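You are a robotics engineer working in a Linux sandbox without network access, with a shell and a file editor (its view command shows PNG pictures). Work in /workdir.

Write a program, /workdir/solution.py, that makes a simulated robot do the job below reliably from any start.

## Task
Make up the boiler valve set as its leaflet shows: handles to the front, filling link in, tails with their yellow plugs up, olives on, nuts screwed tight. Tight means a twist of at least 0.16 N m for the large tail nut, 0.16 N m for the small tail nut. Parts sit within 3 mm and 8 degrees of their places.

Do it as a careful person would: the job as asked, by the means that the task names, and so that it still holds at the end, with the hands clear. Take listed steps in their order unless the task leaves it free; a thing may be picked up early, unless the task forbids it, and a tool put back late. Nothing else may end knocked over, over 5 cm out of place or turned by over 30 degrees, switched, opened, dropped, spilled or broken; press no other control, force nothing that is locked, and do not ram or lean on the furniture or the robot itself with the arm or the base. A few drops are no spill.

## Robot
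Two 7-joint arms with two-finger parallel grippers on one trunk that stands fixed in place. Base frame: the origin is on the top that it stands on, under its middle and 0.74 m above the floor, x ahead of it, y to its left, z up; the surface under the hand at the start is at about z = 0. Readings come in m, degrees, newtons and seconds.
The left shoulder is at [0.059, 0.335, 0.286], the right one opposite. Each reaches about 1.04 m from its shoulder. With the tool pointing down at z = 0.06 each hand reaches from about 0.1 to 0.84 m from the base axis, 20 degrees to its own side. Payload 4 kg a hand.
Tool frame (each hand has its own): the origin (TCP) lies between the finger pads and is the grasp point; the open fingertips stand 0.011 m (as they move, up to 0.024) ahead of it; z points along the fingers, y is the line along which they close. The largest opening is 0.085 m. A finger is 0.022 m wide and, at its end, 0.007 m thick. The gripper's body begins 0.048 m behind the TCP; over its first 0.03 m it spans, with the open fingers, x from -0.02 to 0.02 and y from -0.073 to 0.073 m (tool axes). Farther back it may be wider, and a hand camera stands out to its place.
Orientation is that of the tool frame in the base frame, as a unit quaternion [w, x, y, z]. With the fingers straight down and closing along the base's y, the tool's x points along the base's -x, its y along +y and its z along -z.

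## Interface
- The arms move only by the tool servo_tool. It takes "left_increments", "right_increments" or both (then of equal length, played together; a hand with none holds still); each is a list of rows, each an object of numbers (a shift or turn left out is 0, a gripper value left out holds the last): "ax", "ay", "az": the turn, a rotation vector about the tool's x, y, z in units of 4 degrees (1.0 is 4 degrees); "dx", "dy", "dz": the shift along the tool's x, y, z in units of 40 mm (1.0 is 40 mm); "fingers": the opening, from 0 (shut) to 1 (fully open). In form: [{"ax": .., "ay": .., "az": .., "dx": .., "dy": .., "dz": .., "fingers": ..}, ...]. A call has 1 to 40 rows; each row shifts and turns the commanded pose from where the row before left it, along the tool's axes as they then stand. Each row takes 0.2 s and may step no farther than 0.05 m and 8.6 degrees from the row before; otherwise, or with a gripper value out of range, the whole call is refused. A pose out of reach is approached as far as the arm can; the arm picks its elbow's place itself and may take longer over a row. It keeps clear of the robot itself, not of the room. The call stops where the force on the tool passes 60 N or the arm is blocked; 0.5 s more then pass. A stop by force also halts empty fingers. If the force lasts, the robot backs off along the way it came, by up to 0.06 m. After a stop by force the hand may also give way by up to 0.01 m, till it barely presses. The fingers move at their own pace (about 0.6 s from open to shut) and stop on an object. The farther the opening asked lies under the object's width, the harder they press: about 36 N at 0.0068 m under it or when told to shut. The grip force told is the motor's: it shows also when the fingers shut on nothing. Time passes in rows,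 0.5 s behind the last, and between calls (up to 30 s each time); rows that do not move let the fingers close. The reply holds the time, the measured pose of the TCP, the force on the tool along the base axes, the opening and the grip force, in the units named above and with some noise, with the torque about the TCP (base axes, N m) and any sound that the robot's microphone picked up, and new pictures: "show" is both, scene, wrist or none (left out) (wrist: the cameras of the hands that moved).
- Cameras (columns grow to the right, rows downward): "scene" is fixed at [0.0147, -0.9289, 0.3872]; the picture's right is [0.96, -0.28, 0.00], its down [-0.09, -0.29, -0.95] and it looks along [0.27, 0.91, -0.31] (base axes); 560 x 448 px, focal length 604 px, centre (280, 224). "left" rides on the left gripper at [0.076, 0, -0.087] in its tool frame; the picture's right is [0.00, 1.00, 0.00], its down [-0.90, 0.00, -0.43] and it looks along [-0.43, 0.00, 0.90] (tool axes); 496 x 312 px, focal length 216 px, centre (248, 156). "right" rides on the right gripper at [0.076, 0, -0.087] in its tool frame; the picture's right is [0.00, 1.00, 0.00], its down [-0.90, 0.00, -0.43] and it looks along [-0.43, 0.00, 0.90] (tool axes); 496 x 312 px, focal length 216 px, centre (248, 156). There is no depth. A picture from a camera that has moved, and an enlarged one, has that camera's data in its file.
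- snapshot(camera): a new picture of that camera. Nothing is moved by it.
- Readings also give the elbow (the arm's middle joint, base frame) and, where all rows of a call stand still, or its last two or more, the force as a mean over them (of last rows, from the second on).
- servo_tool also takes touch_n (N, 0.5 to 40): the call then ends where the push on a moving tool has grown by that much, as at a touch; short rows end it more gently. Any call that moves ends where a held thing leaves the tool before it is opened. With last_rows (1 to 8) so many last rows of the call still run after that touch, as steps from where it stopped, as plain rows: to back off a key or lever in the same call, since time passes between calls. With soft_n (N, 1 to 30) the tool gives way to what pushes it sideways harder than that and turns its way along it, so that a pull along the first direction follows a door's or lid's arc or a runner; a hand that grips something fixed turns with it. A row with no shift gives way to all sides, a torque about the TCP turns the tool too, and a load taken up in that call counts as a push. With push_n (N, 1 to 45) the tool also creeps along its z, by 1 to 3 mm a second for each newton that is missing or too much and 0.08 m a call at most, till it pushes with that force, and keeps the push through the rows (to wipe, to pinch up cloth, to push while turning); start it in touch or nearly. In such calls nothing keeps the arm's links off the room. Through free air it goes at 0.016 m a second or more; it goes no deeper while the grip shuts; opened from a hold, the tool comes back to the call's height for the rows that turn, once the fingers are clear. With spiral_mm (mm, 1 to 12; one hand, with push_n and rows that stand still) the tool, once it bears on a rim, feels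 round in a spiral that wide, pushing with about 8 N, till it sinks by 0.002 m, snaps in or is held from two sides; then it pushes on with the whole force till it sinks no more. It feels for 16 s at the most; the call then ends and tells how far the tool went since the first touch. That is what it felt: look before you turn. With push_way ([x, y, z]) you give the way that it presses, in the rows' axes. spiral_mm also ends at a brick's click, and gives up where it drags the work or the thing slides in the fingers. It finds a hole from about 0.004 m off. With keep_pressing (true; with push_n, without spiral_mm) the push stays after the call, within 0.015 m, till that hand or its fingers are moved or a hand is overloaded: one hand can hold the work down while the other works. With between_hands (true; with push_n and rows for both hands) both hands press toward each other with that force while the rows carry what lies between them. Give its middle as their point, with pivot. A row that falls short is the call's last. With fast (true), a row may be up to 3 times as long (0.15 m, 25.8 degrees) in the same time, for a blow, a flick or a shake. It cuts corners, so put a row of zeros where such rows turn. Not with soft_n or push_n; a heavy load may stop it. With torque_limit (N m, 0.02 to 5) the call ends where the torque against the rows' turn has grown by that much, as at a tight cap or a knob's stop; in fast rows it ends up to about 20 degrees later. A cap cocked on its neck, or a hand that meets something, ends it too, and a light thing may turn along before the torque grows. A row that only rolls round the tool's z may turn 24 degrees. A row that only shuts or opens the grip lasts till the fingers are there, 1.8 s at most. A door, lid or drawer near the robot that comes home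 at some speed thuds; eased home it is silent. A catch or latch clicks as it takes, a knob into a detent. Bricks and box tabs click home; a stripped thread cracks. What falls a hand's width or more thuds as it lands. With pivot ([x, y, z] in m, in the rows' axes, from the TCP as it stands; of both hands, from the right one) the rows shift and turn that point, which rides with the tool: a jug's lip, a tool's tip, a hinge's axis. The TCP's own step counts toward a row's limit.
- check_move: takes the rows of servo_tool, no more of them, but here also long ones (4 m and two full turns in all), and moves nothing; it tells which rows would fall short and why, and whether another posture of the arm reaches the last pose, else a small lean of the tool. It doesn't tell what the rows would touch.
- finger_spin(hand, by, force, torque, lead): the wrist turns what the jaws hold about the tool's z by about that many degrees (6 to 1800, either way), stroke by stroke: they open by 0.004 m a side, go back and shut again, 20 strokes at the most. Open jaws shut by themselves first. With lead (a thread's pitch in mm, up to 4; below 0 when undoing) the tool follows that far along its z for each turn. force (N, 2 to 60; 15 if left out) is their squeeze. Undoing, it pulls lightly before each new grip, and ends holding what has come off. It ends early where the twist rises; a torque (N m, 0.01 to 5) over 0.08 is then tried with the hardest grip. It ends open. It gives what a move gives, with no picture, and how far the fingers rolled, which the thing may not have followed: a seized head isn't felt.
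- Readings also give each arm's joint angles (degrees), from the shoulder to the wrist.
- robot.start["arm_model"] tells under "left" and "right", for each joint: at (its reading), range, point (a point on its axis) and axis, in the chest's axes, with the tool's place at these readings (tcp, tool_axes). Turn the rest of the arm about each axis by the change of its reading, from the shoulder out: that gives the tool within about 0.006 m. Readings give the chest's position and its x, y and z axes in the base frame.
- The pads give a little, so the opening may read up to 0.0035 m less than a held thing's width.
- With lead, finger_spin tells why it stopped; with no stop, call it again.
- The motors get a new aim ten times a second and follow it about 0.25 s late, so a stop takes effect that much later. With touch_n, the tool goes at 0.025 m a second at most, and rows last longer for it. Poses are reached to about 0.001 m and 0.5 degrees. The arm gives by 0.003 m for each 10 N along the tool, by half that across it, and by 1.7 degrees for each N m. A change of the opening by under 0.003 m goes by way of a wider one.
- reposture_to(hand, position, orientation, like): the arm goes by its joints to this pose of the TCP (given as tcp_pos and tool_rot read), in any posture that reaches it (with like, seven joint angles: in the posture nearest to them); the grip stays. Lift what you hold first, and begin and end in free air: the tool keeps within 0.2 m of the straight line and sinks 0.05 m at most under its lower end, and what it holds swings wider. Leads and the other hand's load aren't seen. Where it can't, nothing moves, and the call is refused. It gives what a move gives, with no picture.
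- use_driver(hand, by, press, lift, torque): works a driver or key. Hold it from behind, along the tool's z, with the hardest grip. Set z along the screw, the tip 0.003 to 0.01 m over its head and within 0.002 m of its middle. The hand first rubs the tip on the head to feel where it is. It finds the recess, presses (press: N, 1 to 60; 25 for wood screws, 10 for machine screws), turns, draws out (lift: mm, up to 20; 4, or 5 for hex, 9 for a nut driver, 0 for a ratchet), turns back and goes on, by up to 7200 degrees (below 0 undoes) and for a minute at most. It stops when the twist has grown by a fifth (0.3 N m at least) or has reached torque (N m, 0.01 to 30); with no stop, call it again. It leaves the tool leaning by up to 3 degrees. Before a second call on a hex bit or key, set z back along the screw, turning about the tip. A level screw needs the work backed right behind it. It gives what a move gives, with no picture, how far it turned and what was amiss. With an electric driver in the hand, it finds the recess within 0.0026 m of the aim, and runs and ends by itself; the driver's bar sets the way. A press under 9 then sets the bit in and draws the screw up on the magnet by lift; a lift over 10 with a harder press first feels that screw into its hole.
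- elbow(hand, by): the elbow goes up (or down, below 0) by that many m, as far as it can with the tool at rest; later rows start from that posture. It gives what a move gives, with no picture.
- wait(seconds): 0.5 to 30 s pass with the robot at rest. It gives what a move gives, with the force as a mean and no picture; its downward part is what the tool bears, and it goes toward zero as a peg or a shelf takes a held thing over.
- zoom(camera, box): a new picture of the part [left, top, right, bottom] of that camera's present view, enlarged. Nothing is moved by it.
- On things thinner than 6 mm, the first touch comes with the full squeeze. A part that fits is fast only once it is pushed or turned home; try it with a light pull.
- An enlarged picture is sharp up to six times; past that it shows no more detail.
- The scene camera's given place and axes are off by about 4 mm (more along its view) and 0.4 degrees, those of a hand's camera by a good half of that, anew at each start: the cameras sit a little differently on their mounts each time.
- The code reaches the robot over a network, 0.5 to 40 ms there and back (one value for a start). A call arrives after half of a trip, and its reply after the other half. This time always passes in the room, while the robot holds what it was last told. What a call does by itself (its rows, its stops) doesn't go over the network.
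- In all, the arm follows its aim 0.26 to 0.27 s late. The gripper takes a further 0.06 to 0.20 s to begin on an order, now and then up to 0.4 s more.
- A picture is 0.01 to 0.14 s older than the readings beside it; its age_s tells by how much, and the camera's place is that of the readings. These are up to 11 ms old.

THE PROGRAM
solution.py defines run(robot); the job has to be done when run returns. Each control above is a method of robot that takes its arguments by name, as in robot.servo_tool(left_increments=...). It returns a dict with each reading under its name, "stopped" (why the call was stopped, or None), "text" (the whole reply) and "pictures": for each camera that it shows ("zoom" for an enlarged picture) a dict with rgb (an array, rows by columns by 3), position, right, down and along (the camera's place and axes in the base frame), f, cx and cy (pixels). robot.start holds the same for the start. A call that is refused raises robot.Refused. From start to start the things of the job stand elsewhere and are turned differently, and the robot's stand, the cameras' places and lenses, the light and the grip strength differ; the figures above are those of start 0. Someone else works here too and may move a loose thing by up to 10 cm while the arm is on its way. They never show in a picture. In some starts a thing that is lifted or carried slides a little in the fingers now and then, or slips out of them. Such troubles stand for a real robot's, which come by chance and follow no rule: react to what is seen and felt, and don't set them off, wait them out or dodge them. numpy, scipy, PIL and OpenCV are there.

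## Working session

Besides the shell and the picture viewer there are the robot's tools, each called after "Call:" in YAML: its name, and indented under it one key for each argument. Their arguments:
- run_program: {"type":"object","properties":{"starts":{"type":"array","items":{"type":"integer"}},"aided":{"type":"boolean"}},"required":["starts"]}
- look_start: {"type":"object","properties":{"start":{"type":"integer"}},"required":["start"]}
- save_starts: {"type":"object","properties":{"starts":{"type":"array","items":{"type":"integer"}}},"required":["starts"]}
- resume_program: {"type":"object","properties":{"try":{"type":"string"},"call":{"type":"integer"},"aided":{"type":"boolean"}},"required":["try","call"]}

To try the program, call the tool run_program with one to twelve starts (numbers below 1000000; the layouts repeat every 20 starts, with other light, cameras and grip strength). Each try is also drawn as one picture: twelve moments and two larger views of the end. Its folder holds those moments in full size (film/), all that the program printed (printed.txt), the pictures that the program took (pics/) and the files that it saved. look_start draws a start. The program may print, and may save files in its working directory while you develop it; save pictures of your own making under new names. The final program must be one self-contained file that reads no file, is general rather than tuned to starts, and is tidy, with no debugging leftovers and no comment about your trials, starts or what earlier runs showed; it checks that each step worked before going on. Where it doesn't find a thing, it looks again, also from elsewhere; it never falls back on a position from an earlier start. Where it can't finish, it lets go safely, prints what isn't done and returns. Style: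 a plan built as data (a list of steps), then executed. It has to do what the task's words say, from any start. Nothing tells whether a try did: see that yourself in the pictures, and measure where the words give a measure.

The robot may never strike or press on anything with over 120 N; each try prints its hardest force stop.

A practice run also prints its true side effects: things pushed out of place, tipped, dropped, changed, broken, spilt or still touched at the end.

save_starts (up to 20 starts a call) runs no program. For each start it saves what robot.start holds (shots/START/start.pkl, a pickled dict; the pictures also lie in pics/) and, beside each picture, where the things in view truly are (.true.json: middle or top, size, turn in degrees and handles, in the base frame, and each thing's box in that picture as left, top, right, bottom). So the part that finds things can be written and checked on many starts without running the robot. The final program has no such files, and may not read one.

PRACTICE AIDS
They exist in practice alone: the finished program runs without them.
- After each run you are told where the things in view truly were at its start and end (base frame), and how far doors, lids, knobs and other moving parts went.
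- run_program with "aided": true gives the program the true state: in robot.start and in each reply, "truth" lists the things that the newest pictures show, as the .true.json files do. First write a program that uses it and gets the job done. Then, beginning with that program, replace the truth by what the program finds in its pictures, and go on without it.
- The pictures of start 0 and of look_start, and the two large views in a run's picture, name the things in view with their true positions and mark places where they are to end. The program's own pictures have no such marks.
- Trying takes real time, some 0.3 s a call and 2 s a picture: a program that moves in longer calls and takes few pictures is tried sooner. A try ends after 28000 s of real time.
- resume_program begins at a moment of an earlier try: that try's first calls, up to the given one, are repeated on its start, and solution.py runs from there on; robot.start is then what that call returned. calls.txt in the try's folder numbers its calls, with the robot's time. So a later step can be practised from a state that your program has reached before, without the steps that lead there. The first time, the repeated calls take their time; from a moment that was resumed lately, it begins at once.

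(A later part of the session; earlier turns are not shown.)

```bash
cd /workdir && cat parts/50_parts.py parts/55_strays.py
```

```text
# ---------------------------------------------------------------- the parts

@dataclass(frozen=True)
class Part:
    """Heights and lengths count from the middle of the part's top (of the link: the middle of its body)."""
    name: str
    family: str
    rim: tuple
    rough: tuple
    waiting: float
    fitted: float
    length: float
    width: float
    cover: float
    profile: tuple = ()
    steps: tuple = ()
    band: tuple = ()
    colour: str = ""
    handle: tuple = ()
    foot_rim: tuple = ()

    @property
    def tall(self):
        return self.family in ("valve", "tail")


def valve(size, colour):
    rim, width, handle, band, (thread, body, flange, clip, sleeve) = {
        "large": ((12.0, 12.95), 0.026, (-0.0237, 0.0203, -0.0265), "blue", (13.2, 13.2, 17.5, 13.5, 11.0)),
        "small": ((8.5, 9.5), 0.0232, (-0.0223, 0.019, -0.0287), "green", (10.3, 11.4, 15.5, 11.3, 9.0))}[size]
    profile = (0, 14, thread), (18, 42, body), (58, 65, clip), (66, 87, sleeve)
    steps = (46.5, flange), (53.3, flange), (65, clip), (87, sleeve)
    return Part(f"{size} {colour} valve", "valve", rim, rim, 0.092, 0.1033, 0.087, width, 0.035,
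                profile, steps, (band, 62, clip), colour, handle)


def tail(size):
    rim, rough, width = {"large": ((7.95, 9.2), (9.2, 11.0), 0.0218), "small": ((4.45, 5.7), (5.7, 7.5), 0.0148)}[size]
    return Part(f"{size} tail", "tail", rim, rough, 0.097, 0.181, 0.092, width, 0.036,
                ((4, 92, rough[1]),), ((4, rough[1]), (92, rough[1])), ("yellow", 1.5, rim[1] + 1))


def olive(size):
    rim, rough, width = {"large": ((11.2, 11.95), (8.8, 12.2), 0.0245), "small": ((7.7, 8.45), (5.4, 8.7), 0.0176)}[size]
    return Part(f"{size} olive", "olive", rim, rough, 0.032, 0.1103, 0.007, width, 0.008,
                ((0, 7, rough[1]),), ((7, rim[1]),), ("brass", 3.5, rough[1]))


def nut(size):
    rim, foot_rim, width = {"large": ((11.55, 14.35), (13.3, 15.65), 0.032), "small": ((8.1, 10.4), (10.1, 11.55), 0.0237)}[size]
    return Part(f"{size} nut", "nut", rim, rim, 0.0355, 0.1205, 0.0185, width, 0.016,
                ((-0.5, 3.5, rim[1] + 0.4),), band=("brass", 9, foot_rim[1]), foot_rim=foot_rim)


LINK = Part("filling link", "link", (), (), 0.042, 0.105, 0.036, 0.0194, 0.021)
PORT_RIM, PORT_TOP, PORT_BEHIND = (7.05, 8.4), 0.080, 0.0334
NUT_SHOULDER = 0.0035
SUPPORTS = (0.0, 0.008, 0.017)


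def hexagon(across_flats):
    """With corners along x."""
    corners = [heading(60 * k) * across_flats / np.sqrt(3) for k in range(7)]
    return joined(stroke(0.9 * a + 0.1 * b, 0.1 * a + 0.9 * b) for a, b in zip(corners, corners[1:]))


def link_outline(flat=False):
    """Body, band, pipe and collars from above, with the length along y; `flat` leaves out what depends on the slant."""
    corners = np.array([(9.7, 0, 0), (4.8, 0, 8.4), (-4.8, 0, 8.4), (-9.7, 0, 0)]) * MM
    band = circle(9.8 * MM, 32).moved((0, 0, 0), turn((1, 0, 0), 90))
    collar = circle(7.5 * MM, 32)
    pieces = []
    for way in (heading(90), heading(-90)):
        pieces += [stroke(corner + 5 * MM * way, corner + 15 * MM * way, 8) for corner in corners[::3 if flat else 1]]
        pieces += [stroke(a + 16 * MM * way, b + 16 * MM * way, 5) for a, b in zip(corners, corners[1:])]
        pieces += [stroke((x, 0, 0) + 18 * MM * way, (x, 0, 0) + 30 * MM * way) for x in (-5 * MM, 5 * MM)]
        pieces.append(band.only(band.points[:, 2] > MM).moved(4 * MM * way))
        if not flat:
            pieces.append(collar.only(np.abs(collar.points[:, 0]) > 5.5 * MM).moved(33 * MM * way - 17 * MM * UP))
    return joined(pieces)


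def outline_of(part):
    return link_outline() if part.family == "link" else rings(*part.rim)


@dataclass
class Sighting:
    """A part's top and axes, however it lies, and how well the pictures bear that out."""
    top: np.ndarray
    axes: np.ndarray
    score: float

    @property
    def yaw(self):
        return bearing(self.axes[:, 0])

    @property
    def tilt(self):
        return float(np.degrees(np.arccos(np.clip(self.axes[2, 2], -1, 1))))


def traces(outline, yaws, views, middle, half):
    """Where this level outline shows at the middle's height, likeliest first; two views must agree."""
    plans = [Plan(view, middle, half, 0.8 * MM) for view in views]
    scores = np.array([np.sort([plan.follows(outline, yaw) for plan in plans], axis=0)[-2] for yaw in yaws])
    for place, score in plans[0].peaks(scores.max(0), 0.2, 0.008):
        row, column = np.round((place - plans[0].points[0, 0])[:2] / plans[0].step).astype(int)
        yield Sighting(place, turn(UP, yaws[scores[:, row, column].argmax()]), score)


def candidates(part, views, middle, half):
    """Where the part may be standing with its top at the middle's height, likeliest first."""
    outline, yaws = (link_outline(flat=True), range(-90, 90, 6)) if part.family == "link" else (rings(*part.rough), [0])
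    return [found for found in islice(traces(outline, yaws, views, middle, half), 8)
            if not part.colour or any(handle_yaw(view, found.top, part) is not None for view in views)]


def handle_yaw(view, top, part):
    """The bearing from an upright valve's handle to its axis, or None where no handle of its colour shows."""
    out, half, below = part.handle
    bar = joined(stroke((x, 2 * MM - half, below), (x, half - 2 * MM, below), 18) for x in out + np.array([-2, 0, 2]) * MM)
    yaws = np.arange(-180, 180, 2)
    points = top + bar.points @ np.swapaxes(from_rotvec(yaws[:, None] * UP), 1, 2)
    share = gaussian_filter1d(coloured(view.sample(points), part.colour).mean(1), 1.5, mode="wrap")
    return float(yaws[share.argmax()]) if share.max() > 0.3 else None


def exact_handle_yaw(view, top, part, yaw):
    out, half, below = part.handle
    sides = joined(stroke((x, 6 * MM * way, 0), (x, 17 * MM * way, 0)) for x in (-4 * MM, 4 * MM) for way in (-1, 1))
    ends = joined(stroke((-2 * MM, y, 0), (2 * MM, y, 0), 5) for y in (-half, half))
    return match_level(view, joined([sides, ends]), top + below * UP + out * heading(yaw), 3 * MM, yaw, 10)[1]


def hex_yaw(view, top, across_flats):
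    """The bearing of a corner of the hexagon under this top, or None if the thing is round."""
    outline, edges, yaws = hexagon(across_flats), edge_field(view.rgb, 1.5), np.arange(0, 60, 0.5)
    axes = np.swapaxes(from_rotvec(yaws[:, None] * UP), 1, 2)
    scores = agreement(view, edges, top - NUT_SHOULDER * UP + outline.points @ axes, outline.ways @ axes).mean(1)
    scores = gaussian_filter1d(scores, 3, mode="wrap")
    return float(yaws[scores.argmax()]) if scores.max() > 0.3 and np.ptp(scores) > 0.2 else None


def brass_wall(view, part, top, axes=np.eye(3)):
    """How much of the side that faces the camera is brass, which an empty peg's is not."""
    ring = circle(part.rim[1] * MM)
    facing = ring.points[ring.points @ unit((view.eye - top) @ axes * (1, 1, 0)) > 0.6 * part.rim[1] * MM]
    wall = facing - UP * np.array([0.2, 0.35, 0.5])[:, None, None] * part.length
    return coloured(view.sample(top + wall @ axes.T), "brass").mean()


def recognise(view, part, place, yaw, reach):
    """Place and yaw of the part if it stands upright within reach of this place, else None."""
    if part.family == "link":
        place, yaw, score = match_level(view, link_outline(), place, reach, yaw, 10)
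        return (place, yaw) if score > 0.36 else None
    place, _, score = match_level(view, outline_of(part), place, reach)
    if score < 0.45:
        return None
    if part.family == "valve":
        yaw = handle_yaw(view, place, part)
        yaw = None if yaw is None else exact_handle_yaw(view, place, part, yaw)
    elif part.family == "tail":
        yaw = yaw if coloured(view.sample(place + rings(1, 2, 3).points[None]), "yellow").mean() > 0.5 else None
    elif part.family == "nut":
        upside_down = match_level(view, rings(*part.foot_rim), place, 3 * MM)[2] > score
        yaw = None if upside_down else hex_yaw(view, place, part.width)
    elif part.family == "olive":
        others = (nut(size) for size in ("large", "small"))
        if brass_wall(view, part, place) < 0.6 or any(
                recognise(view, other, view.on_level(view.project(place), other.waiting), 0, 0.005) for other in others):
            yaw = None
    return None if yaw is None else (place, yaw)


# ---------------------------------------------------------------- parts that have fallen

LEVEL = (1, 1, 0, 0, 0, 1)


def nut_flats(part):
    """The edges round a nut's flats, and for each point the normals of the two faces that meet there."""
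    edges, faces = [], []
    for angle in range(0, 360, 60):
        corner, flat = heading(angle) * (part.width / np.sqrt(3) - 0.2 * MM), heading(angle + 30)
        edges.append(stroke(corner - UP * 5.5 * MM, corner - UP * 16 * MM, 5))
        faces += [(flat, heading(angle - 30))] * 5
        for depth, end in ((3.4 * MM, UP), (18.1 * MM, -UP)):
            middle, half = flat * part.width / 2 - UP * depth, heading(angle + 120) * part.width / 6
            edges.append(stroke(middle - half, middle + half, 3))
            faces += [(flat, end)] * 3
    return joined(edges), np.array(faces)


class Shape:
    """What a part shows from any side. Its round lengths are drawn with x towards the camera."""

    def __init__(self, part):
        self.middle, self.radius = -UP * part.length / 2, part.profile[-1][2] * MM if part.tall else part.width / 2
        arc = circle(1.0, 16)
        facing = arc.only(arc.points[:, 0] > 0.3)
        edges = [circle(radius * MM, 14) for radius in part.rim]
        edges += [circle(radius * MM, 14).moved(-UP * part.length) for radius in part.foot_rim]
        in_rims = np.arange(14 * len(edges))
        for upper, lower, radius in np.array(part.profile) * MM:
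            count = 2 + int((lower - upper) / 0.003)
            edges += [stroke((0, y, -upper - MM), (0, y, MM - lower), count) for y in (-radius, radius)]
        edges += [Outline(facing.points * radius - UP * depth, facing.ways) for depth, radius in np.array(part.steps) * MM]
        self.edges = joined(edges)
        self.on_flank = np.abs(self.edges.ways[:, 2]) > 0.5
        self.on_top, self.on_foot = (np.isin(np.arange(len(self.on_flank)), rim) for rim in (in_rims[:28], in_rims[28:]))
        colour, depth, radius = part.band
        self.band, self.handle = (colour, facing.points * radius * MM - UP * depth * MM), None
        self.flats = nut_flats(part) if part.family == "nut" else None
        self.floors = sorted({*SUPPORTS, part.waiting - part.length})
        if part.handle:
            out, half, below = part.handle
            corners = product((-MM, MM), np.linspace(3 * MM - half, half - 3 * MM, 4), (-2.5 * MM, -8.5 * MM))
            self.handle = part.colour, np.array(list(corners)) + (out, 0, below)

    def likeness(self, views, point, blur):
        """A function that scores many poses near the point at once, forgiving errors of about `blur`."""
        fields = []
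        for view in views:
            view = view.crop(point, 0.15, blur)
            masks = [mark and cv2.GaussianBlur(coloured(view.rgb, mark[0]).astype(np.float32), (0, 0), 1.0)
                     for mark in (self.band, self.handle)]
            fields.append((view, edge_field(view.rgb, 1.0), *masks))

        def score(tops, axes):
            axis, total = axes[:, :, 2], 0
            for view, edges, band, handle in fields:
                sight = unit(view.eye - tops - axes @ self.middle)
                side = unit(np.cross(axis, sight))
                frame = np.stack([np.cross(side, axis), side, axis], axis=1)
                broadside, _, end_on = (frame @ sight[..., None]).swapaxes(0, 1)
                on_top = np.clip(4 * end_on, 0, 1) if self.flats else np.clip(0.4 + 2 * end_on, 0.1, 1)
                weights = np.select([self.on_top, self.on_foot, self.on_flank], [on_top, np.clip(-4 * end_on, 0, 1), broadside], 1)
                points, ways = self.edges.points @ frame, self.edges.ways @ frame
                if self.flats:
                    outline, faces = self.flats
                    points = np.hstack([points, outline.points @ axes.swapaxes(1, 2)])
                    ways = np.hstack([ways, outline.ways @ axes.swapaxes(1, 2)])
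                    shown = np.einsum("efk,njk,nj->nef", faces, axes, sight, optimize=True).max(2)
                    weights = np.hstack([weights, np.clip(4 * shown, 0, 1)])
                follows = agreement(view, edges, tops[:, None] + points, ways)
                total = total + (follows * weights).sum(1) / weights.sum(1)
                total += 0.15 * view.sample(tops[:, None] + self.band[1] @ frame, band).mean(1)
                if self.handle:
                    spots = self.handle[1] @ axes.swapaxes(1, 2)
                    ahead, beside = np.moveaxis(spots @ frame[:, :2].swapaxes(1, 2), 2, 0)
                    hidden = (ahead < 0) & (np.abs(beside) < 0.013)
                    total += 0.25 * np.maximum(view.sample(tops[:, None] + spots, handle), 0.6 * hidden).mean(1)
            return total / len(views) + 30 * np.minimum(0, self.lowest(tops, axis) + 0.003)
        return score

    def lowest(self, top, axis):
        """The height of the lowest point of the round lengths."""
        ends = np.minimum(top[..., 2], top[..., 2] + 2 * self.middle[2] * axis[..., 2])
        return ends - self.radius * np.hypot(axis[..., 0], axis[..., 1])

    def guesses(self, anchor, colour, count):
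        """Random poses that put a mark of this colour at the anchor."""
        dice = np.random.default_rng(0)
        axes = Rotation.random(count, dice).as_matrix()
        marks = [self.band[1].mean(0) * (0, 0, 1)] if self.band[0] == colour else []
        if self.handle and self.handle[0] == colour:
            marks += [self.handle[1].mean(0) + (0, y, 0) for y in (-0.016, 0, 0, 0.016)]
        marks = dice.choice(marks, count)
        tops = anchor + dice.normal(size=(count, 3)) * 2 * MM - (axes @ marks[..., None])[..., 0]
        keep = self.lowest(tops, axes[:, :, 2]) > -0.008
        return tops[keep], axes[keep]

    def resting(self, place, tilts, floors, count):
        """Random poses near the place in which a small part rests on something level."""
        dice = np.random.default_rng(0)
        axes = Rotation.from_euler("ZX", np.c_[dice.uniform(0, 360, count), dice.choice(tilts, count)], degrees=True).as_matrix()
        tops = place + dice.normal(size=(count, 3)) * 2 * MM - axes @ self.middle
        tops[:, 2] += dice.choice(floors, count) - self.lowest(tops, axes[:, :, 2])
        return tops, axes

    def refine(self, views, tops, axes, levels, free=(1, 1, 1, 1, 1, 1)):
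        """Improves guessed poses by ever smaller random shifts and turns (along and about the base's axes, as far as
        they are `free`); a level is a blur in mm and how many poses to follow."""
        dice, lever, brood = np.random.default_rng(0), max(-self.middle[2], 0.012), 60
        for blur, count in levels:
            score = self.likeness(views, (tops + axes @ self.middle).mean(0), blur * MM)
            best = np.argsort(-score(tops, axes))[:count]
            tops, axes = tops[best], axes[best]
            for size in np.array([1.5, 1.2, 1.0, 0.7, 0.5, 0.3]) * blur * MM:
                steps = dice.normal(size=(len(tops), brood, 6)) * size * dice.uniform(0.2, 1, (len(tops), brood, 1)) * free
                steps[..., 3:] /= lever
                if all(free):
                    steps[..., 3:] += axes[:, None, :, 2] * dice.normal(size=(len(tops), brood, 1)) * size / lever * 2
                    steps[:, :12, 3:] = axes[:, None, :, 2] * np.radians(30) * np.arange(12)[:, None]
                    steps[:, :12, :3] = 0
                steps[:, 0] = 0
                middles = ((tops + axes @ self.middle)[:, None] + steps[..., :3]).reshape(-1, 3)
                axes = Rotation.from_rotvec(steps[..., 3:].reshape(-1, 3)).as_matrix() @ np.repeat(axes, brood, axis=0)
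                tops = middles - axes @ self.middle
                scores = score(tops, axes).reshape(-1, brood)
                best = scores.argmax(1) + np.arange(len(scores)) * brood
                tops, axes, scores = tops[best], axes[best], scores.max(1)
        return Sighting(tops[scores.argmax()], axes[scores.argmax()], float(scores.max()))


def blobs(views, colour):
    """The places of small patches of this colour that two of the views agree on."""
    rays = []
    for view in views:
        _, _, stats, middles = cv2.connectedComponentsWithStats(coloured(view.rgb, colour).astype(np.uint8))
        pixel = view.eye[2] / view.f
        fitting = (stats[:, 4] * pixel ** 2 > (3 * MM) ** 2) & (stats[:, 2:4].max(1) * pixel < 0.08)
        rays.append([(view.eye, ray) for ray in unit(view.rays(middles[fitting] + 0.5))])
    found = []
    for first, second in combinations(rays, 2):
        for (eye, ray), (other_eye, other_ray) in product(first, second):
            reach = np.linalg.lstsq(np.c_[ray, -other_ray], other_eye - eye, rcond=None)[0]
            a, b = eye + reach[0] * ray, other_eye + reach[1] * other_ray
            if np.linalg.norm(a - b) < 0.005 and 0 < a[2] < 0.125:
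                found.append((np.linalg.norm(a - b), (a + b) / 2))
    places = []
    for _, place in sorted(found, key=lambda each: each[0]):
        if all(np.linalg.norm(place - other) > 0.008 for other in places):
            places.append(place)
    return places


def distinct(found, part, least):
    """The sightings that are good enough, the best first and one for each place."""
    kept, middles = [], []
    for each in sorted(found, key=lambda each: -each.score):
        middle = each.top - each.axes[:, 2] * part.length / 2
        if each.score > least and all(np.linalg.norm(middle - other) > part.length / 4 + 0.012 for other in middles):
            kept.append(each)
            middles.append(middle)
    return kept


def tall_sightings(part, views, wanted):
    """Every pose in which a valve or a tail shows in these views; `wanted` tells which places count."""
    shape = Shape(part)
    anchors = [(place, colour) for colour in {part.band[0], part.colour} - {""} for place in blobs(views, colour) if wanted(place)]
    anchors.sort(key=lambda anchor: -shape.refine(views, *shape.guesses(*anchor, 3000), [(1.8, 6)]).score)
    levels = (1.8, 60), (1.3, 12), (0.9, 4), (0.6, 2)
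    return distinct([shape.refine(views, *shape.guesses(*anchor, 12000), levels) for anchor in anchors[:10]], part, 0.5)


def examine(part, views, seen):
    """The exact pose of a valve or a tail from enlarged pictures; None if they do not bear the sighting out."""
    exact = Shape(part).refine(views, seen.top[None], seen.axes[None], [(1.5, 1), (1, 1), (0.6, 1), (0.4, 1)])
    return exact if exact.score > 0.5 else None


def could_rest(part, views, point, floor):
    """Whether the colours round the point suit a brass part on this floor: the boards are wood, their pegs black."""
    def wood(radius, height):
        ring = at_height(point, height) + circle(radius, 24).points[None]
        return np.mean([coloured(view.sample(ring), "brass") for view in views])

    on_board = wood(part.width / 2 + 0.008, floor)
    on_peg = floor > SUPPORTS[-1] + MM
    return (on_board > 0.25 if floor >= SUPPORTS[-1] else on_board < 0.7) and (on_peg or wood(0.3 * part.width, floor + part.length) > 0.3)


def small_sightings(part, views, middle, wanted):
    """Every pose in which an olive or a nut seems to rest near the middle, judged first by what it would show on top."""
    long, wide = (0.013, part.width / np.sqrt(3)) if part.foot_rim else (part.length, 0.6 * part.width)
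    side = joined([stroke((-0.4 * wide, y, 0), (0.4 * wide, y, 0)) for y in (-long / 2, long / 2)]
                  + [stroke((x, -0.4 * long, 0), (x, 0.4 * long, 0)) for x in (-wide / 2, wide / 2) if part.foot_rim])
    attitudes = [(0, rings(*part.rim), [0], part.length), (90, side, range(0, 180, 10), part.width)]
    attitudes += [(180, rings(*part.foot_rim), [0], part.length)] if part.foot_rim else []
    shape, found = Shape(part), []
    for (tilt, outline, yaws, height), floor in product(attitudes, shape.floors):
        seen = (trace for trace in traces(outline, yaws, views, at_height(middle, floor + height), 0.15)
                if wanted(trace.top) and could_rest(part, views, trace.top, floor))
        for trace in islice(seen, 8):
            found.append(shape.refine(views, *shape.resting(trace.top, [tilt], [floor], 500), [(1.0, 4), (0.6, 2)], LEVEL))
    return distinct(found, part, 0.42)[:9]


def identify(part, views, point):
    """The pose of the olive or nut at this point; None if there is none, or if another part fits better."""
    def best_rest(other):
        shape = Shape(other)
        floors = [floor for floor in shape.floors if could_rest(other, views, point, floor)]
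        rests = [shape.refine(views, *shape.resting(point, [tilt], floors, 1500), [(1, 10), (0.6, 4), (0.35, 2)], LEVEL)
                 for tilt in (0, 90, 180)[:3 if other.foot_rim else 2] if floors]
        return max(rests, key=lambda rest: rest.score, default=Sighting(point, np.eye(3), 0))

    shape, seen = Shape(part), best_rest(part)
    askew = shape.refine(views, *shape.resting(point, range(180 if part.foot_rim else 90), shape.floors, 6000),
                         [(1.2, 30), (0.8, 10), (0.5, 3), (0.35, 2)])
    if askew.score > seen.score + 0.08 > 0.4 and abs(wrap(askew.tilt, 180)) > 20 and all(
            brass_wall(view, part, askew.top, askew.axes) > 0.7 for view in views):
        seen = askew
    rivals = [make(size) for make in (nut, olive)[:1 if part.foot_rim else 2] for size in ("large", "small")]
    beaten = any(best_rest(rival).score + 0.15 * (rival.family != part.family) > seen.score for rival in rivals if rival != part)
    return None if beaten or seen.score < 0.47 else seen


def clear_spot(view, wish):
    """A patch of bare table near the wished place."""
    plan = Plan(view, at_height(wish, 0.0), (0.16, 0.2), 2 * MM)
    red, green, blue = np.moveaxis(cv2.GaussianBlur(plan.rgb, (0, 0), 1.0), -1, 0)
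    bare = plan.seen & (green > 1.03 * red) & (green > 0.97 * blue) & (np.linalg.norm(plan.edges, axis=-1) < 0.3)
    room = distance_transform_edt(np.pad(bare, 1))[1:-1, 1:-1] * plan.step
    worth = np.minimum(room, 0.075) - 0.2 * np.linalg.norm((plan.points - wish)[..., :2], axis=-1)
    if room.flat[worth.argmax()] < 0.035:
        raise Trouble("there is no bare table to set a part down on")
    return plan.points.reshape(-1, 3)[worth.argmax()]
```

```bash
cd /workdir && cat parts/60_job.py
```

```text
# ---------------------------------------------------------------- the job

@dataclass(frozen=True)
class Step:
    part: Part
    station: int

    def __str__(self):
        return f"{self.part.name} at place {self.station + 1}"


VALVES = (valve("large", "red"), valve("small", "red"), valve("small", "blue"), valve("large", "blue"))
SIZES = ("large", "small", "small", "large")
PLAN = ([Step(part, station) for station, part in enumerate(VALVES)] + [Step(LINK, 2)]
        + [Step(make(size), station) for make in (tail, olive, nut) for station, size in enumerate(SIZES)])

ATTEMPTS = 7
PALM = 0.0481
RUN_DOWN, NUT_TIGHT_TOP = 1380, 0.1132
TORQUES = (0.25, 0.25, 0.22, 0.22, 0.2, 0.2)
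LOOK_POINT = np.array([0.03, 0.0, 0.062])
LOOKOUTS = ((0.34, 0.24), (0.26, 0.33), (0.34, 0.42))
CALIBRATION_POSES = ((180, 0.13, -0.02), (90, 0.17, -0.01), (0, 0.13, -0.02), (0, 0.2, 0.04), (-80, 0.17, -0.01))
NUDGES = np.array([(0, 0, 0), (-1.5, 0, 0), (1.5, 0, 0), (0, 1.2, 0), (0, -1.2, 0), (-3, 0, 0), (3, 0, 0)]) * MM


@dataclass
class Hold:
    """A held part with its top and axes in the tool's frame."""
    part: Part
    place: np.ndarray
    axes: np.ndarray


def grip_for(part, tips, axes, floor):
    """The TCP's place that brings the fingertips here, or as near as the floor under them allows."""
    lowest = floor + FINGER_WIDTH / 2 * abs(axes[2, 0]) + MM
    return at_height(tips, max(tips[2], lowest)) - axes[:, 2] * fingertip(part.width)


def fits_fingers(part, opening):
    """Whether fingers at this opening can be holding the part; a nut may be held across its corners."""
    return -3.5 * MM < opening - part.width < (0.17 * part.width if part.family == "nut" else 2.5 * MM)


class Job:
    def __init__(self, robot):
        shared = {"reply": robot.start}
        self.left, self.right = Arm(robot, "left", shared), Arm(robot, "right", shared)
        self.jig = None
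        self.tops = [(JIG_TOP, circle(radius - 0.3 * MM)) for radius in HOLE_RADII]
        self.hold = None
        self.surveys, self.benches = {}, {}
        self.taken, self.duds = [], []
        self.falls = {step.part.family: [] for step in PLAN}

    def debug(self, *what):
        pass

    # getting about

    def park(self, arm):
        place = np.array([0.40, 0.55 * arm.way, 0.32])
        if apart(arm.tcp, place) > 0.01:
            arm.cross(place, down(0), FULL_OPENING / 2)

    def take_turn(self, arm):
        self.park(self.left if arm is self.right else self.right)

    def picture_from(self, arm, x, y):
        arm.cross(arm.lookout(x, y), down(0, 15), None if self.hold else FULL_OPENING)
        return arm.picture()

    def find_jig(self, arm):
        for x, y in ((0.3, 0.0), (0.36, 0.1), (0.36, -0.1), (0.24, 0.0)):
            jig = spot_jig(self.picture_from(arm, x, y), self.tops)
            if jig is not None:
                self.jig = jig
                return
        raise Trouble("the jig is not to be seen")

    def get_ready(self, arm):
        """Finds the jig, and how this hand's camera sits, from views of the jig's holes."""
        self.take_turn(arm)
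        for left in reversed(range(3)):
            try:
                if self.jig is None:
                    self.find_jig(arm)
                views = []
                for yaw, height, offset in CALIBRATION_POSES:
                    yaw *= -arm.way
                    go = arm.move if views else arm.cross
                    go(at_height(self.jig.middle + heading(yaw) * offset, height), down(yaw), FULL_OPENING)
                    views.append(arm.picture())
                arm.mount, self.jig = calibrate(views, self.jig)
                return
            except Trouble:
                self.jig = None
                if not left:
                    raise

    def bench(self, arm):
        """A bare patch of table behind the board on this arm's side."""
        if arm not in self.benches:
            wish = np.array([0.54, self.jig.middle[1] + 0.37 * arm.way, 0.0])
            self.benches[arm] = clear_spot(self.picture_from(arm, *wish[:2]), wish)
        return self.benches[arm]

    # finding

    def find(self, arm, part):
        """Place and yaw of an upright part of this kind, from a close look. A fallen one is first stood up."""
        for _ in range(5):
            for seen in self.likely(arm, part):
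                if sum(np.linalg.norm(seen.top - dud) < 0.008 for dud in self.duds) > 1:
                    continue
                if self.is_awkward(part, seen):
                    if self.rescue(arm, part, seen):
                        break
                elif found := self.look_closely(arm, part, seen):
                    return found
            else:
                raise Missing(f"the {part.name} is not to be seen")
        raise Trouble(f"the {part.name} does not stand up")

    def is_awkward(self, part, seen):
        """Whether the part lies askew, or so near the jig or the robot that it cannot be taken as usual."""
        cramped = seen.top[0] < 0.16 or min(apart(seen.top, self.jig.hole(station)) for station in range(4)) < 0.06
        return part.family != "link" and (seen.tilt > 4 or cramped and seen.score > 0.6)

    def look_closely(self, arm, part, seen):
        facing = seen.yaw + 90 if part.family == "link" else 0
        if not any(arm.reaches(seen.top, facing, pitch) for pitch in (-30, 0, 30)):
            return None
        axes = down(facing, arm.reach_pitch(seen.top, facing))
        arm.cross(seen.top - axes @ LOOK_POINT, axes, part.width + 0.02)
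        view = arm.close_up(seen.top, 0.045 if part.family in ("valve", "link") else 0.03)
        found = recognise(view, part, seen.top, seen.yaw, 0.008)
        self.debug("confirm", arm, part, None, (seen.top * 1000, found))
        return found

    def likely(self, arm, part):
        """Sightings of such a part: where one fell, on its board, there once more, and then ever farther afield."""
        def around(points):
            return (seen for point in points for seen in self.strays(arm, part, point))

        way = 1 if part.family in ("valve", "link") else -1
        afield = [np.array([x, self.jig.middle[1] + y * way, 0]) for y in (0.3, 0.08, 0.5, -0.14) for x in (0.32, 0.5, 0.14)]
        return chain(around(self.falls[part.family][:3]), self.surveyed(arm, part, way), self.surveyed(arm, part, way),
                     around(afield))

    def surveyed(self, arm, part, way):
        """Where such a part may stand on the board on this side. Pictures in which none was found are not kept."""
        if way not in self.surveys:
            self.surveys[way] = [self.picture_from(arm, x, y * way) for x, y in LOOKOUTS]
            self.taken = []
        for seen in candidates(part, self.surveys[way], np.array([0.33, 0.33 * way, part.waiting]), (0.22, 0.3)):
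            if not self.is_awkward(part, replace(seen, score=1)) and all(apart(seen.top, gone) > 0.008 for gone in self.taken):
                yield seen
        self.surveys.pop(way, None)

    def note_fall(self, part, point):
        self.falls[part.family] = [point] + [fall for fall in self.falls[part.family] if apart(fall, point) > 0.05]
        self.surveys = {}

    def is_loose(self, point):
        """Whether a thing here would not be one of those already fitted."""
        return point[2] < 0.04 or all(apart(point, self.jig.hole(station)) > 0.045
                                      for station, (height, _) in enumerate(self.tops) if height > JIG_TOP)

    def inspect(self, arm, point, radius):
        """Enlarged pictures of the point from three sides."""
        views = []
        for dx, dy in ((-0.03, 0.14), (-0.18, 0.0), (-0.03, -0.14)):
            place = arm.lookout(point[0] + dx, point[1] + dy)
            arm.cross(place, down(0, 15 if point[0] > place[0] else 0), FULL_OPENING)
            views.append(arm.close_up(point, radius))
        return views

    def strays(self, arm, part, point):
        """Parts of this kind near the point in whatever pose, fallen ones first."""
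        views = self.inspect(arm, at_height(point, 0.03), 0.125)
        heights = [part.waiting, *(support + part.length for support in SUPPORTS)]
        if part.family == "link":
            found = distinct([seen for z in heights for seen in candidates(part, views, at_height(point, z), 0.15)], part, 0.25)
        elif part.tall:
            found = sorted(tall_sightings(part, views, self.is_loose), key=lambda seen: seen.tilt < 20)
        else:
            found = small_sightings(part, views, point, self.is_loose)
        self.debug("strays", arm, part, None, (point * 1000, [(s.top * 1000, round(s.tilt), round(s.score, 2)) for s in found]))
        for seen in found:
            if part.family != "link":
                middle = seen.top - seen.axes[:, 2] * part.length / 2
                views = self.inspect(arm, middle, 0.02 + part.length / 2)
                seen = examine(part, views, seen) if part.tall else identify(part, views, middle)
                self.debug("examined", arm, part, None, seen and (seen.top * 1000, round(seen.tilt), round(seen.score, 2)))
            if seen and seen.tilt < 4:
                height = min(heights, key=lambda z: abs(z - seen.top[2]))
                seen.top[2] = height if abs(height - seen.top[2]) < 0.004 else seen.top[2]
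            if seen:
                yield seen

    # handling

    def close_on(self, arm, part, top, grip, axes):
        """Comes in on the part, feeling its way, and shuts the fingers."""
        self.duds.append(top)
        if arm.move(grip + UP * MM, step=0.005, touch_n=6) and np.linalg.norm(arm.tcp - grip) > 0.006:
            raise Trouble(f"something is in the way of the {part.name}")
        arm.settle(grip, axes, 0.6 * MM)
        if not fits_fingers(part, arm.fingers(0)):
            raise Trouble(f"the fingers did not close on the {part.name}")
        self.duds.pop()

    def ease_up(self, arm, part, top):
        """Lifts the part off its board. An olive sits tight on its peg and is worked loose."""
        if part.family == "olive":
            start, axes = arm.aim
            twists = [turn(UP, 4 * (-1) ** k) for k in range(1, 9)] + [np.eye(3)]
            arm.play((top + twist @ (start - top) + UP * 0.4 * MM * k, twist @ axes) for k, twist in enumerate(twists, 1))
        arm.move(arm.aim[0] + UP * 0.014, step=0.005, touch_n=6 if part.family == "valve" else 3.5)
        self.check_hold(arm)

    def is_held(self, arm):
        return fits_fingers(self.hold.part, arm.width)

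    def check_hold(self, arm):
        if not self.is_held(arm):
            raise Trouble(f"the {self.hold.part.name} slipped out of the fingers")

    def pick(self, arm, part, place, yaw):
        outward = arm.outward(place)
        facing = {"valve": outward + np.clip(wrap(yaw - outward), -165, 165), "link": yaw + 90,
                  "nut": outward + wrap(yaw - outward, 60)}.get(part.family, 0)
        axes = down(facing, arm.reach_pitch(place, facing))
        floor = SUPPORTS[-1] if abs(place[2] - part.waiting) < MM else place[2] - part.length
        grip = grip_for(part, place + (axes[:, 2] - UP) * part.cover / 2, axes, floor)
        above = grip + UP * (part.cover + 0.006)
        arm.travel(above, axes, above[2], part.width + (0.02 if part.length > 0.03 else 0.012))
        self.close_on(arm, part, place, grip, axes)
        tcp, axes = arm.pose()
        self.taken.append(place)
        self.hold = Hold(part, axes.T @ (place - tcp) * (1, 0, 1),
                         axes.T @ turn(UP, yaw if part.family in ("valve", "link") else facing))
        self.debug("gripped", arm, part, self.hold)
        self.ease_up(arm, part, place)
        if part.family == "olive":
            shift = self.measure_creep(arm, heading(facing), -3, 4)
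            self.debug("shift", arm, part, self.hold, shift)

    def measure_creep(self, arm, way, least, most):
        """Sees how far the held part has crept along this way (within limits, in mm), and notes its new place."""
        tcp, axes = arm.pose()
        top = tcp + axes @ self.hold.place + way * (least + most) / 2 * MM
        view = arm.close_up(top, 0.045 if self.hold.part.family == "link" else 0.025)
        best, score = match(view, outline_of(self.hold.part),
                            lambda rows: (top + rows * MM * way, (axes @ self.hold.axes)[None]), [(most - least) / 2])
        if score > 0.35:
            self.hold.place = axes.T @ (top + best[0] * MM * way - tcp)
        return best[0] + (least + most) / 2, score

    def room_for_hand(self, grip, axes):
        """The least gap between the hand in this pose and the table, the jig or what stands in it."""
        middles, radii = grip + HAND_BALLS[:, :3] @ axes.T, HAND_BALLS[:, 3]
        gaps = [middles[:, 2] - radii]
        for station, (height, _) in enumerate(self.tops):
            aside = np.linalg.norm((middles - self.jig.hole(station))[:, :2], axis=1) - (0.015 if height > 0.15 else 0.025)
            gaps.append(np.hypot(np.maximum(aside, 0), np.maximum(middles[:, 2] - height, 0)) - radii)
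        return np.min(gaps)

    def rescue_grip(self, arm, part, seen, bench):
        """The hand's pose for taking a fallen part, leaning so that it can afterwards be turned towards upright."""
        axis = seen.axes[:, 2]
        toward = bearing(axis)
        if abs(axis[2]) > 0.95:
            wishes = [(seen.yaw + turned, -24 * (axis[2] < 0)) for turned in range(0, 360, 180 if part.handle else 60)]
        elif not part.tall:
            wishes = [(toward, -24), (toward + 180, 24)]
        elif apart(seen.top, bench) < 0.1 and abs(wrap(toward - 90 * arm.way)) < 55 and seen.tilt > 50:
            wishes = [(toward + 180, min(seen.tilt / 2, 50))]
        else:
            wishes = [(toward, 0), (toward + 180, 0)]
        floor = max(Shape(part).lowest(seen.top, axis), 0) + 0.5 * MM
        options = []
        for rank, (yaw, wish) in enumerate(wishes):
            turned = abs(wrap(yaw - arm.outward(seen.top)))
            for pitch in range(-28, 51, 2):
                if turned < 165 and arm.reaches(seen.top, yaw, pitch):
                    axes = down(yaw, pitch)
                    beyond = 0.007 if part.tall else 0.004
                    depth = {"valve": 0.022, "tail": 0.036}.get(part.family, 0) + beyond * axis @ axes[:, 2]
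                    depth = depth - FINGER_WIDTH / 2 * abs(axis @ axes[:, 0]) if part.tall else 0.55 * part.length
                    grip = grip_for(part, seen.top - axis * depth + axes[:, 2] * beyond, axes, floor)
                    cramped = 5 * max(0, 4 - self.room_for_hand(grip, axes) / MM)
                    backward = 40 * rank * (len(wishes) == 2 and not part.tall)
                    options.append((cramped + abs(pitch - wish) + backward + turned / 20, grip, axes))
        return min(options, key=lambda option: option[0])[1:] if options else None

    def rescue(self, arm, part, seen):
        """Takes a fallen part to the bench and turns it upright there, or nearer to that. False if it is out of reach."""
        pose = self.rescue_grip(arm, part, seen, self.bench(arm))
        if pose is None:
            return False
        grip, axes = pose
        arm.cross(at_height(grip, CROSSING), axes, 1.16 * part.width + 0.01)
        arm.move(at_height(grip - axes[:, 2] * 0.04, CROSSING))
        if arm.move(grip - axes[:, 2] * 0.04, step=0.01, touch_n=6):
            self.duds.append(seen.top)
            raise Trouble(f"something is in the way of the {part.name}")
        self.close_on(arm, part, seen.top, grip, axes)
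        tcp, axes = arm.pose()
        self.hold = Hold(part, axes.T @ (seen.top - tcp) * (1, 0, 1), axes.T @ seen.axes)
        self.debug("rescue", arm, part, self.hold)
        self.ease_up(arm, part, seen.top)
        self.set_down(arm)
        return True

    def set_down(self, arm):
        """Puts the held part on the bench as nearly upright as the hand can lean; a long one stands or else lies flat."""
        part, axis = self.hold.part, self.hold.axes[:, 2]
        pitch = np.degrees(np.arctan2(axis[0], -axis[2]))
        outward = 90 * arm.way * np.sign(pitch)
        if not part.tall:
            axes = down(-45 * arm.way * (pitch > 10), np.clip(pitch, -28, 55))
        elif abs(pitch) < 58:
            axes = down(-outward * (abs(pitch) > 10), pitch)
        else:
            axes = down(outward, pitch - 90 * np.sign(pitch))
        arm.move(at_height(arm.aim[0], max(arm.aim[0][2], CROSSING)), step=0.02)
        bench, upright = self.bench(arm), abs(axes[2] @ axis)
        middle = at_height(bench, upright * part.length / 2 + np.sqrt(max(0, 1 - upright ** 2)) * part.width / 2)
        rest = middle - axes @ (self.hold.place - axis * part.length / 2)
        arm.travel(rest + UP * (0.05 if part.handle and upright < 0.9 else 0.025), axes, CROSSING)
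        self.check_hold(arm)
        arm.move(rest - UP * 0.008, step=0.003, touch_n=3)
        self.debug("set down", arm, part, self.hold, (round(pitch), (arm.tcp - rest) * 1000))
        self.hold = None
        self.note_fall(part, bench)
        arm.play([], arm.width + 0.004, rest=3)
        arm.fingers(part.width + 0.02)
        arm.move(arm.aim[0] - axes[:, 2] * 0.05, step=0.015)
        arm.move(at_height(arm.aim[0], 0.22), step=0.025)

    def let_go(self, arm, part):
        """After trouble: sets a part that is still held down on the bench, and takes the hand up."""
        arm.aim, self.surveys = arm.pose(), {}
        arm.play([], rest=3)
        if self.hold and self.is_held(arm):
            if not arm.move(arm.aim[0] + UP * max(0.0, 0.225 - arm.aim[0][2]), step=0.005, touch_n=15):
                self.set_down(arm)
        if self.hold:
            self.hold = None
            self.note_fall(part, arm.tcp)
        if arm.tcp[2] < 0.215:
            arm.fingers(1.16 * part.width + 0.008)
            arm.move(at_height(arm.aim[0], 0.22), step=0.02)

    # fitting

    def target(self, step):
        """The middle of the opening or the top that takes this step's part, and its outline."""
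        if step.part.family == "link":
            middle = (self.jig.hole(2) + self.jig.hole(3)) / 2 + heading(self.jig.yaw) * PORT_BEHIND
            return at_height(middle, PORT_TOP), joined(rings(*PORT_RIM).moved((0, y, 0)) for y in (-0.033, 0.033))
        height, outline = self.tops[step.station]
        return at_height(self.jig.hole(step.station), height), outline

    def pose_over(self, point, gap, yaw):
        """The hand's pose that holds the part upright with its foot this far above the point."""
        axes = turn(UP, yaw) @ self.hold.axes.T
        return point + UP * (self.hold.part.length + gap) - axes @ self.hold.place, axes

    def sight_target(self, arm, step):
        """Brings the part near its place and looks at that closely. Gives the place and the yaw for the part."""
        part = step.part
        clear = 0.14 if part.tall else max(0.115, *(height for height, _ in self.tops)) + 0.012
        for again in (False, True):
            if again:
                self.find_jig(arm)
            point, outline = self.target(step)
            yaw = self.jig.yaw + 90 * (part.family == "nut")
            aside = -heading(self.jig.yaw + 90 * (part.family == "nut")) * 0.04
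            place, axes = self.pose_over(at_height(point + aside, clear), 0, yaw)
            arm.move(at_height(arm.aim[0], max(place[2], arm.aim[0][2])), step=0.02)
            arm.move(place, axes)
            self.check_hold(arm)
            view = arm.close_up(point, 0.05 if part.family == "link" else 0.025)
            point, seen_yaw, score = match_level(view, outline, point, 0.006, self.jig.yaw, 4 * (part.family == "link"))
            self.debug("target", arm, part, self.hold, (point * 1000, seen_yaw, score))
            if score > 0.4:
                yaw = seen_yaw if part.family == "link" else yaw
                arm.move(*self.pose_over(at_height(point, clear), 0, yaw))
                return point, yaw
        raise Trouble(f"the place for the {part.name} is not to be seen")

    def fit(self, arm, step):
        """Lowers the held part into its place; where it meets the rim, tries again a little to one side."""
        part = step.part
        point, yaw = self.sight_target(arm, step)
        depth = point[2] + part.length - part.fitted
        for nudge in NUDGES:
            self.check_hold(arm)
            slide = self.measure_creep(arm, -UP, -4, min(part.cover / MM, 28))
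            arm.move(*self.pose_over(point, 0.014, yaw), step=0.01)
            hover, axes = self.pose_over(point + turn(UP, yaw) @ nudge, 0.005, yaw)
            arm.move(hover + UP * MM, step=0.004)
            arm.settle(hover, axes, 0.4 * MM)
            self.debug("hover", arm, part, self.hold, slide)
            for force in (5, 8, 12):
                arm.move(at_height(arm.aim[0], hover[2] - depth - 0.008), step=0.003, touch_n=force)
                self.check_hold(arm)
                sunk = hover[2] - 0.005 - arm.tcp[2]
                self.debug("down", arm, part, None, (depth - sunk) * 1000)
                if sunk < 0.004 or depth - sunk < (0.009 if part.family in ("olive", "nut") else 0.002):
                    break
            if depth - sunk < min(0.012, 0.6 * depth):
                self.hold = None
                arm.fingers(part.width + 0.008)
                return point, yaw
            arm.move(at_height(arm.aim[0], hover[2] + 0.006), step=0.005, touch_n=15)
        raise Trouble(f"the {part.name} does not go home")

    def is_seated(self, arm, step, point):
        """Whether a look from above shows the valve, link or tail standing home over this point."""
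        part = step.part
        top = at_height(point, part.fitted)
        axes = down(self.jig.yaw + 90 * (part.family == "link"))
        place = top - axes @ LOOK_POINT
        arm.move(at_height(arm.aim[0], max(arm.aim[0][2], place[2])), step=0.02)
        arm.travel(place, axes, arm.aim[0][2], part.width + 0.02)
        found = recognise(arm.close_up(top, 0.045), part, top, self.jig.yaw, 0.008)
        self.debug("seated", arm, part, None, found and ((found[0] - top) * 1000, found[1] - self.jig.yaw))
        return bool(found) and apart(found[0], top) < (0.005 if part.family == "tail" else 0.002) and (
            abs(wrap(found[1] - self.jig.yaw)) < 7)

    def is_on_tail(self, arm, step):
        """Whether the fingers feel the olive or the nut round the foot of the tail."""
        part = step.part
        point, outline = self.target(step)
        axes = down(self.jig.yaw, -20 * (part.family == "olive"))
        arm.cross(point + UP * 0.055, down(self.jig.yaw), part.width + 0.01)
        point, _, score = match_level(arm.close_up(point, 0.025), outline, point, 0.006)
        if score < 0.4:
            self.find_jig(arm)
            raise Trouble(f"the place for the {part.name} is not to be seen")
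        grip = at_height(point, 0.1085 if part.family == "olive" else 0.111) - axes[:, 2] * fingertip(part.width)
        arm.move(at_height(grip, arm.aim[0][2]), axes)
        arm.move(grip, step=0.005, touch_n=5)
        width = arm.fingers(0)
        felt = width > part.width - (0.0015 if part.family == "olive" else 0.003)
        if felt and part.family == "nut":
            arm.play(arm.rolling(self.jig.yaw - 35, 5), rest=1, torque_limit=TORQUES[0])
        self.debug("felt", arm, part, None, (width, felt))
        arm.fingers(part.width + 0.008)
        arm.move(at_height(arm.aim[0], 0.205), step=0.02)
        return (point, arm.yaw) if felt else None

    def tighten(self, arm, part, top, yaw):
        """Screws the nut down stroke by stroke, with the tail between the fingers, and then slowly up to the torque."""
        opening, turned, met, torques = part.width + 0.006, 0.0, False, list(TORQUES)
        while torques:
            slow = met or turned > RUN_DOWN - 30
            start = self.jig.yaw + 100 if slow else arm.outward(top) + 120
            start += wrap(yaw - start, 60)
            high = top - UP * (PALM - 0.028)
            arm.play(arm.line(high, down(yaw), step=0.015), opening)
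            arm.play(arm.rolling(start) + arm.line(top - UP * (PALM - 0.005), start=(high, down(start)), step=0.012))
            arm.settle(top - UP * (PALM - 0.002), down(start), 0.6 * MM)
            arm.move(at_height(arm.aim[0], arm.aim[0][2] + top[2] - PALM - 1.5 * MM * slow - arm.tcp[2]))
            arm.fingers(0)
            end = start - (100 if slow else min(240, RUN_DOWN - turned))
            stop = arm.play(arm.rolling(end, 3 if slow else 20), rest=1, torque_limit=torques.pop(0) if slow else TORQUES[0])
            met, on_nut, yaw = "torque" in (stop or ""), arm.width > part.width - 0.003, arm.yaw
            turned += start - yaw
            self.debug("stroke", arm, part, None, (round(turned), (stop or "")[:70]))
            arm.fingers(opening)
            if slow and met and on_nut:
                break
        else:
            raise Trouble(f"the {part.name} does not come tight")
        arm.move(at_height(top, 0.205), step=0.02)
        point = at_height(top, NUT_TIGHT_TOP)
        place, _, score = match_level(arm.close_up(point, 0.025), outline_of(part), point, 0.005)
        self.debug("tight", arm, part, None, ((place - point) * 1000, score))
        if score > 0.3 and apart(place, point) > 2 * MM:
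            raise Trouble(f"the {part.name} binds before it is down")

    # the steps

    def attempt(self, arm, step, again):
        part = step.part
        on_tail = part.family in ("olive", "nut")
        self.take_turn(arm)
        placed = None
        if again:
            placed = self.is_on_tail(arm, step) if on_tail else self.is_seated(arm, step, self.target(step)[0])
        if not placed:
            self.pick(arm, part, *self.find(arm, part))
            placed = self.fit(arm, step)
            if not on_tail and not self.is_seated(arm, step, placed[0]):
                self.note_fall(part, placed[0])
                raise Trouble(f"the {part.name} is not seated")
        if part.family == "nut":
            self.tighten(arm, part, *placed)
        elif part.family == "olive":
            arm.move(at_height(arm.aim[0], 0.205), step=0.02)
        elif part.family != "link":
            self.tops[step.station] = (part.fitted, outline_of(part))

    def carry_out(self, step):
        """Does the step, and again as long as it fails. True if it is done."""
        arm = self.left if step.part.family == "valve" else self.right
        at_jig, misses, self.duds = False, 0, []
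        for _ in range(ATTEMPTS):
            try:
                self.attempt(arm, step, at_jig)
                return True
            except Trouble as trouble:
                print(f"{step}: {trouble}")
                self.debug("trouble", arm, step.part, None, trouble)
                at_jig = apart(arm.tcp, self.jig.hole(step.station)) < 0.08
                self.recover(arm, step.part)
                misses += isinstance(trouble, Missing)
                if misses == 2:
                    break
        return False

    def recover(self, arm, part):
        for _ in range(3):
            try:
                return self.let_go(arm, part)
            except Trouble as trouble:
                print(f"while letting go: {trouble}")


def run(robot):
    job = Job(robot)
    left_to_do = list(PLAN)
    try:
        for arm in (job.right, job.left):
            job.get_ready(arm)
        while left_to_do and job.carry_out(left_to_do[0]):
            left_to_do.pop(0)
    except Trouble as trouble:
        print(trouble)
    for arm in (job.left, job.right):
        try:
            job.park(arm)
        except Trouble as trouble:
            print(trouble)
    print("Not done: " + ", ".join(map(str, left_to_do)) if left_to_do else "The valve set is made up.")
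```

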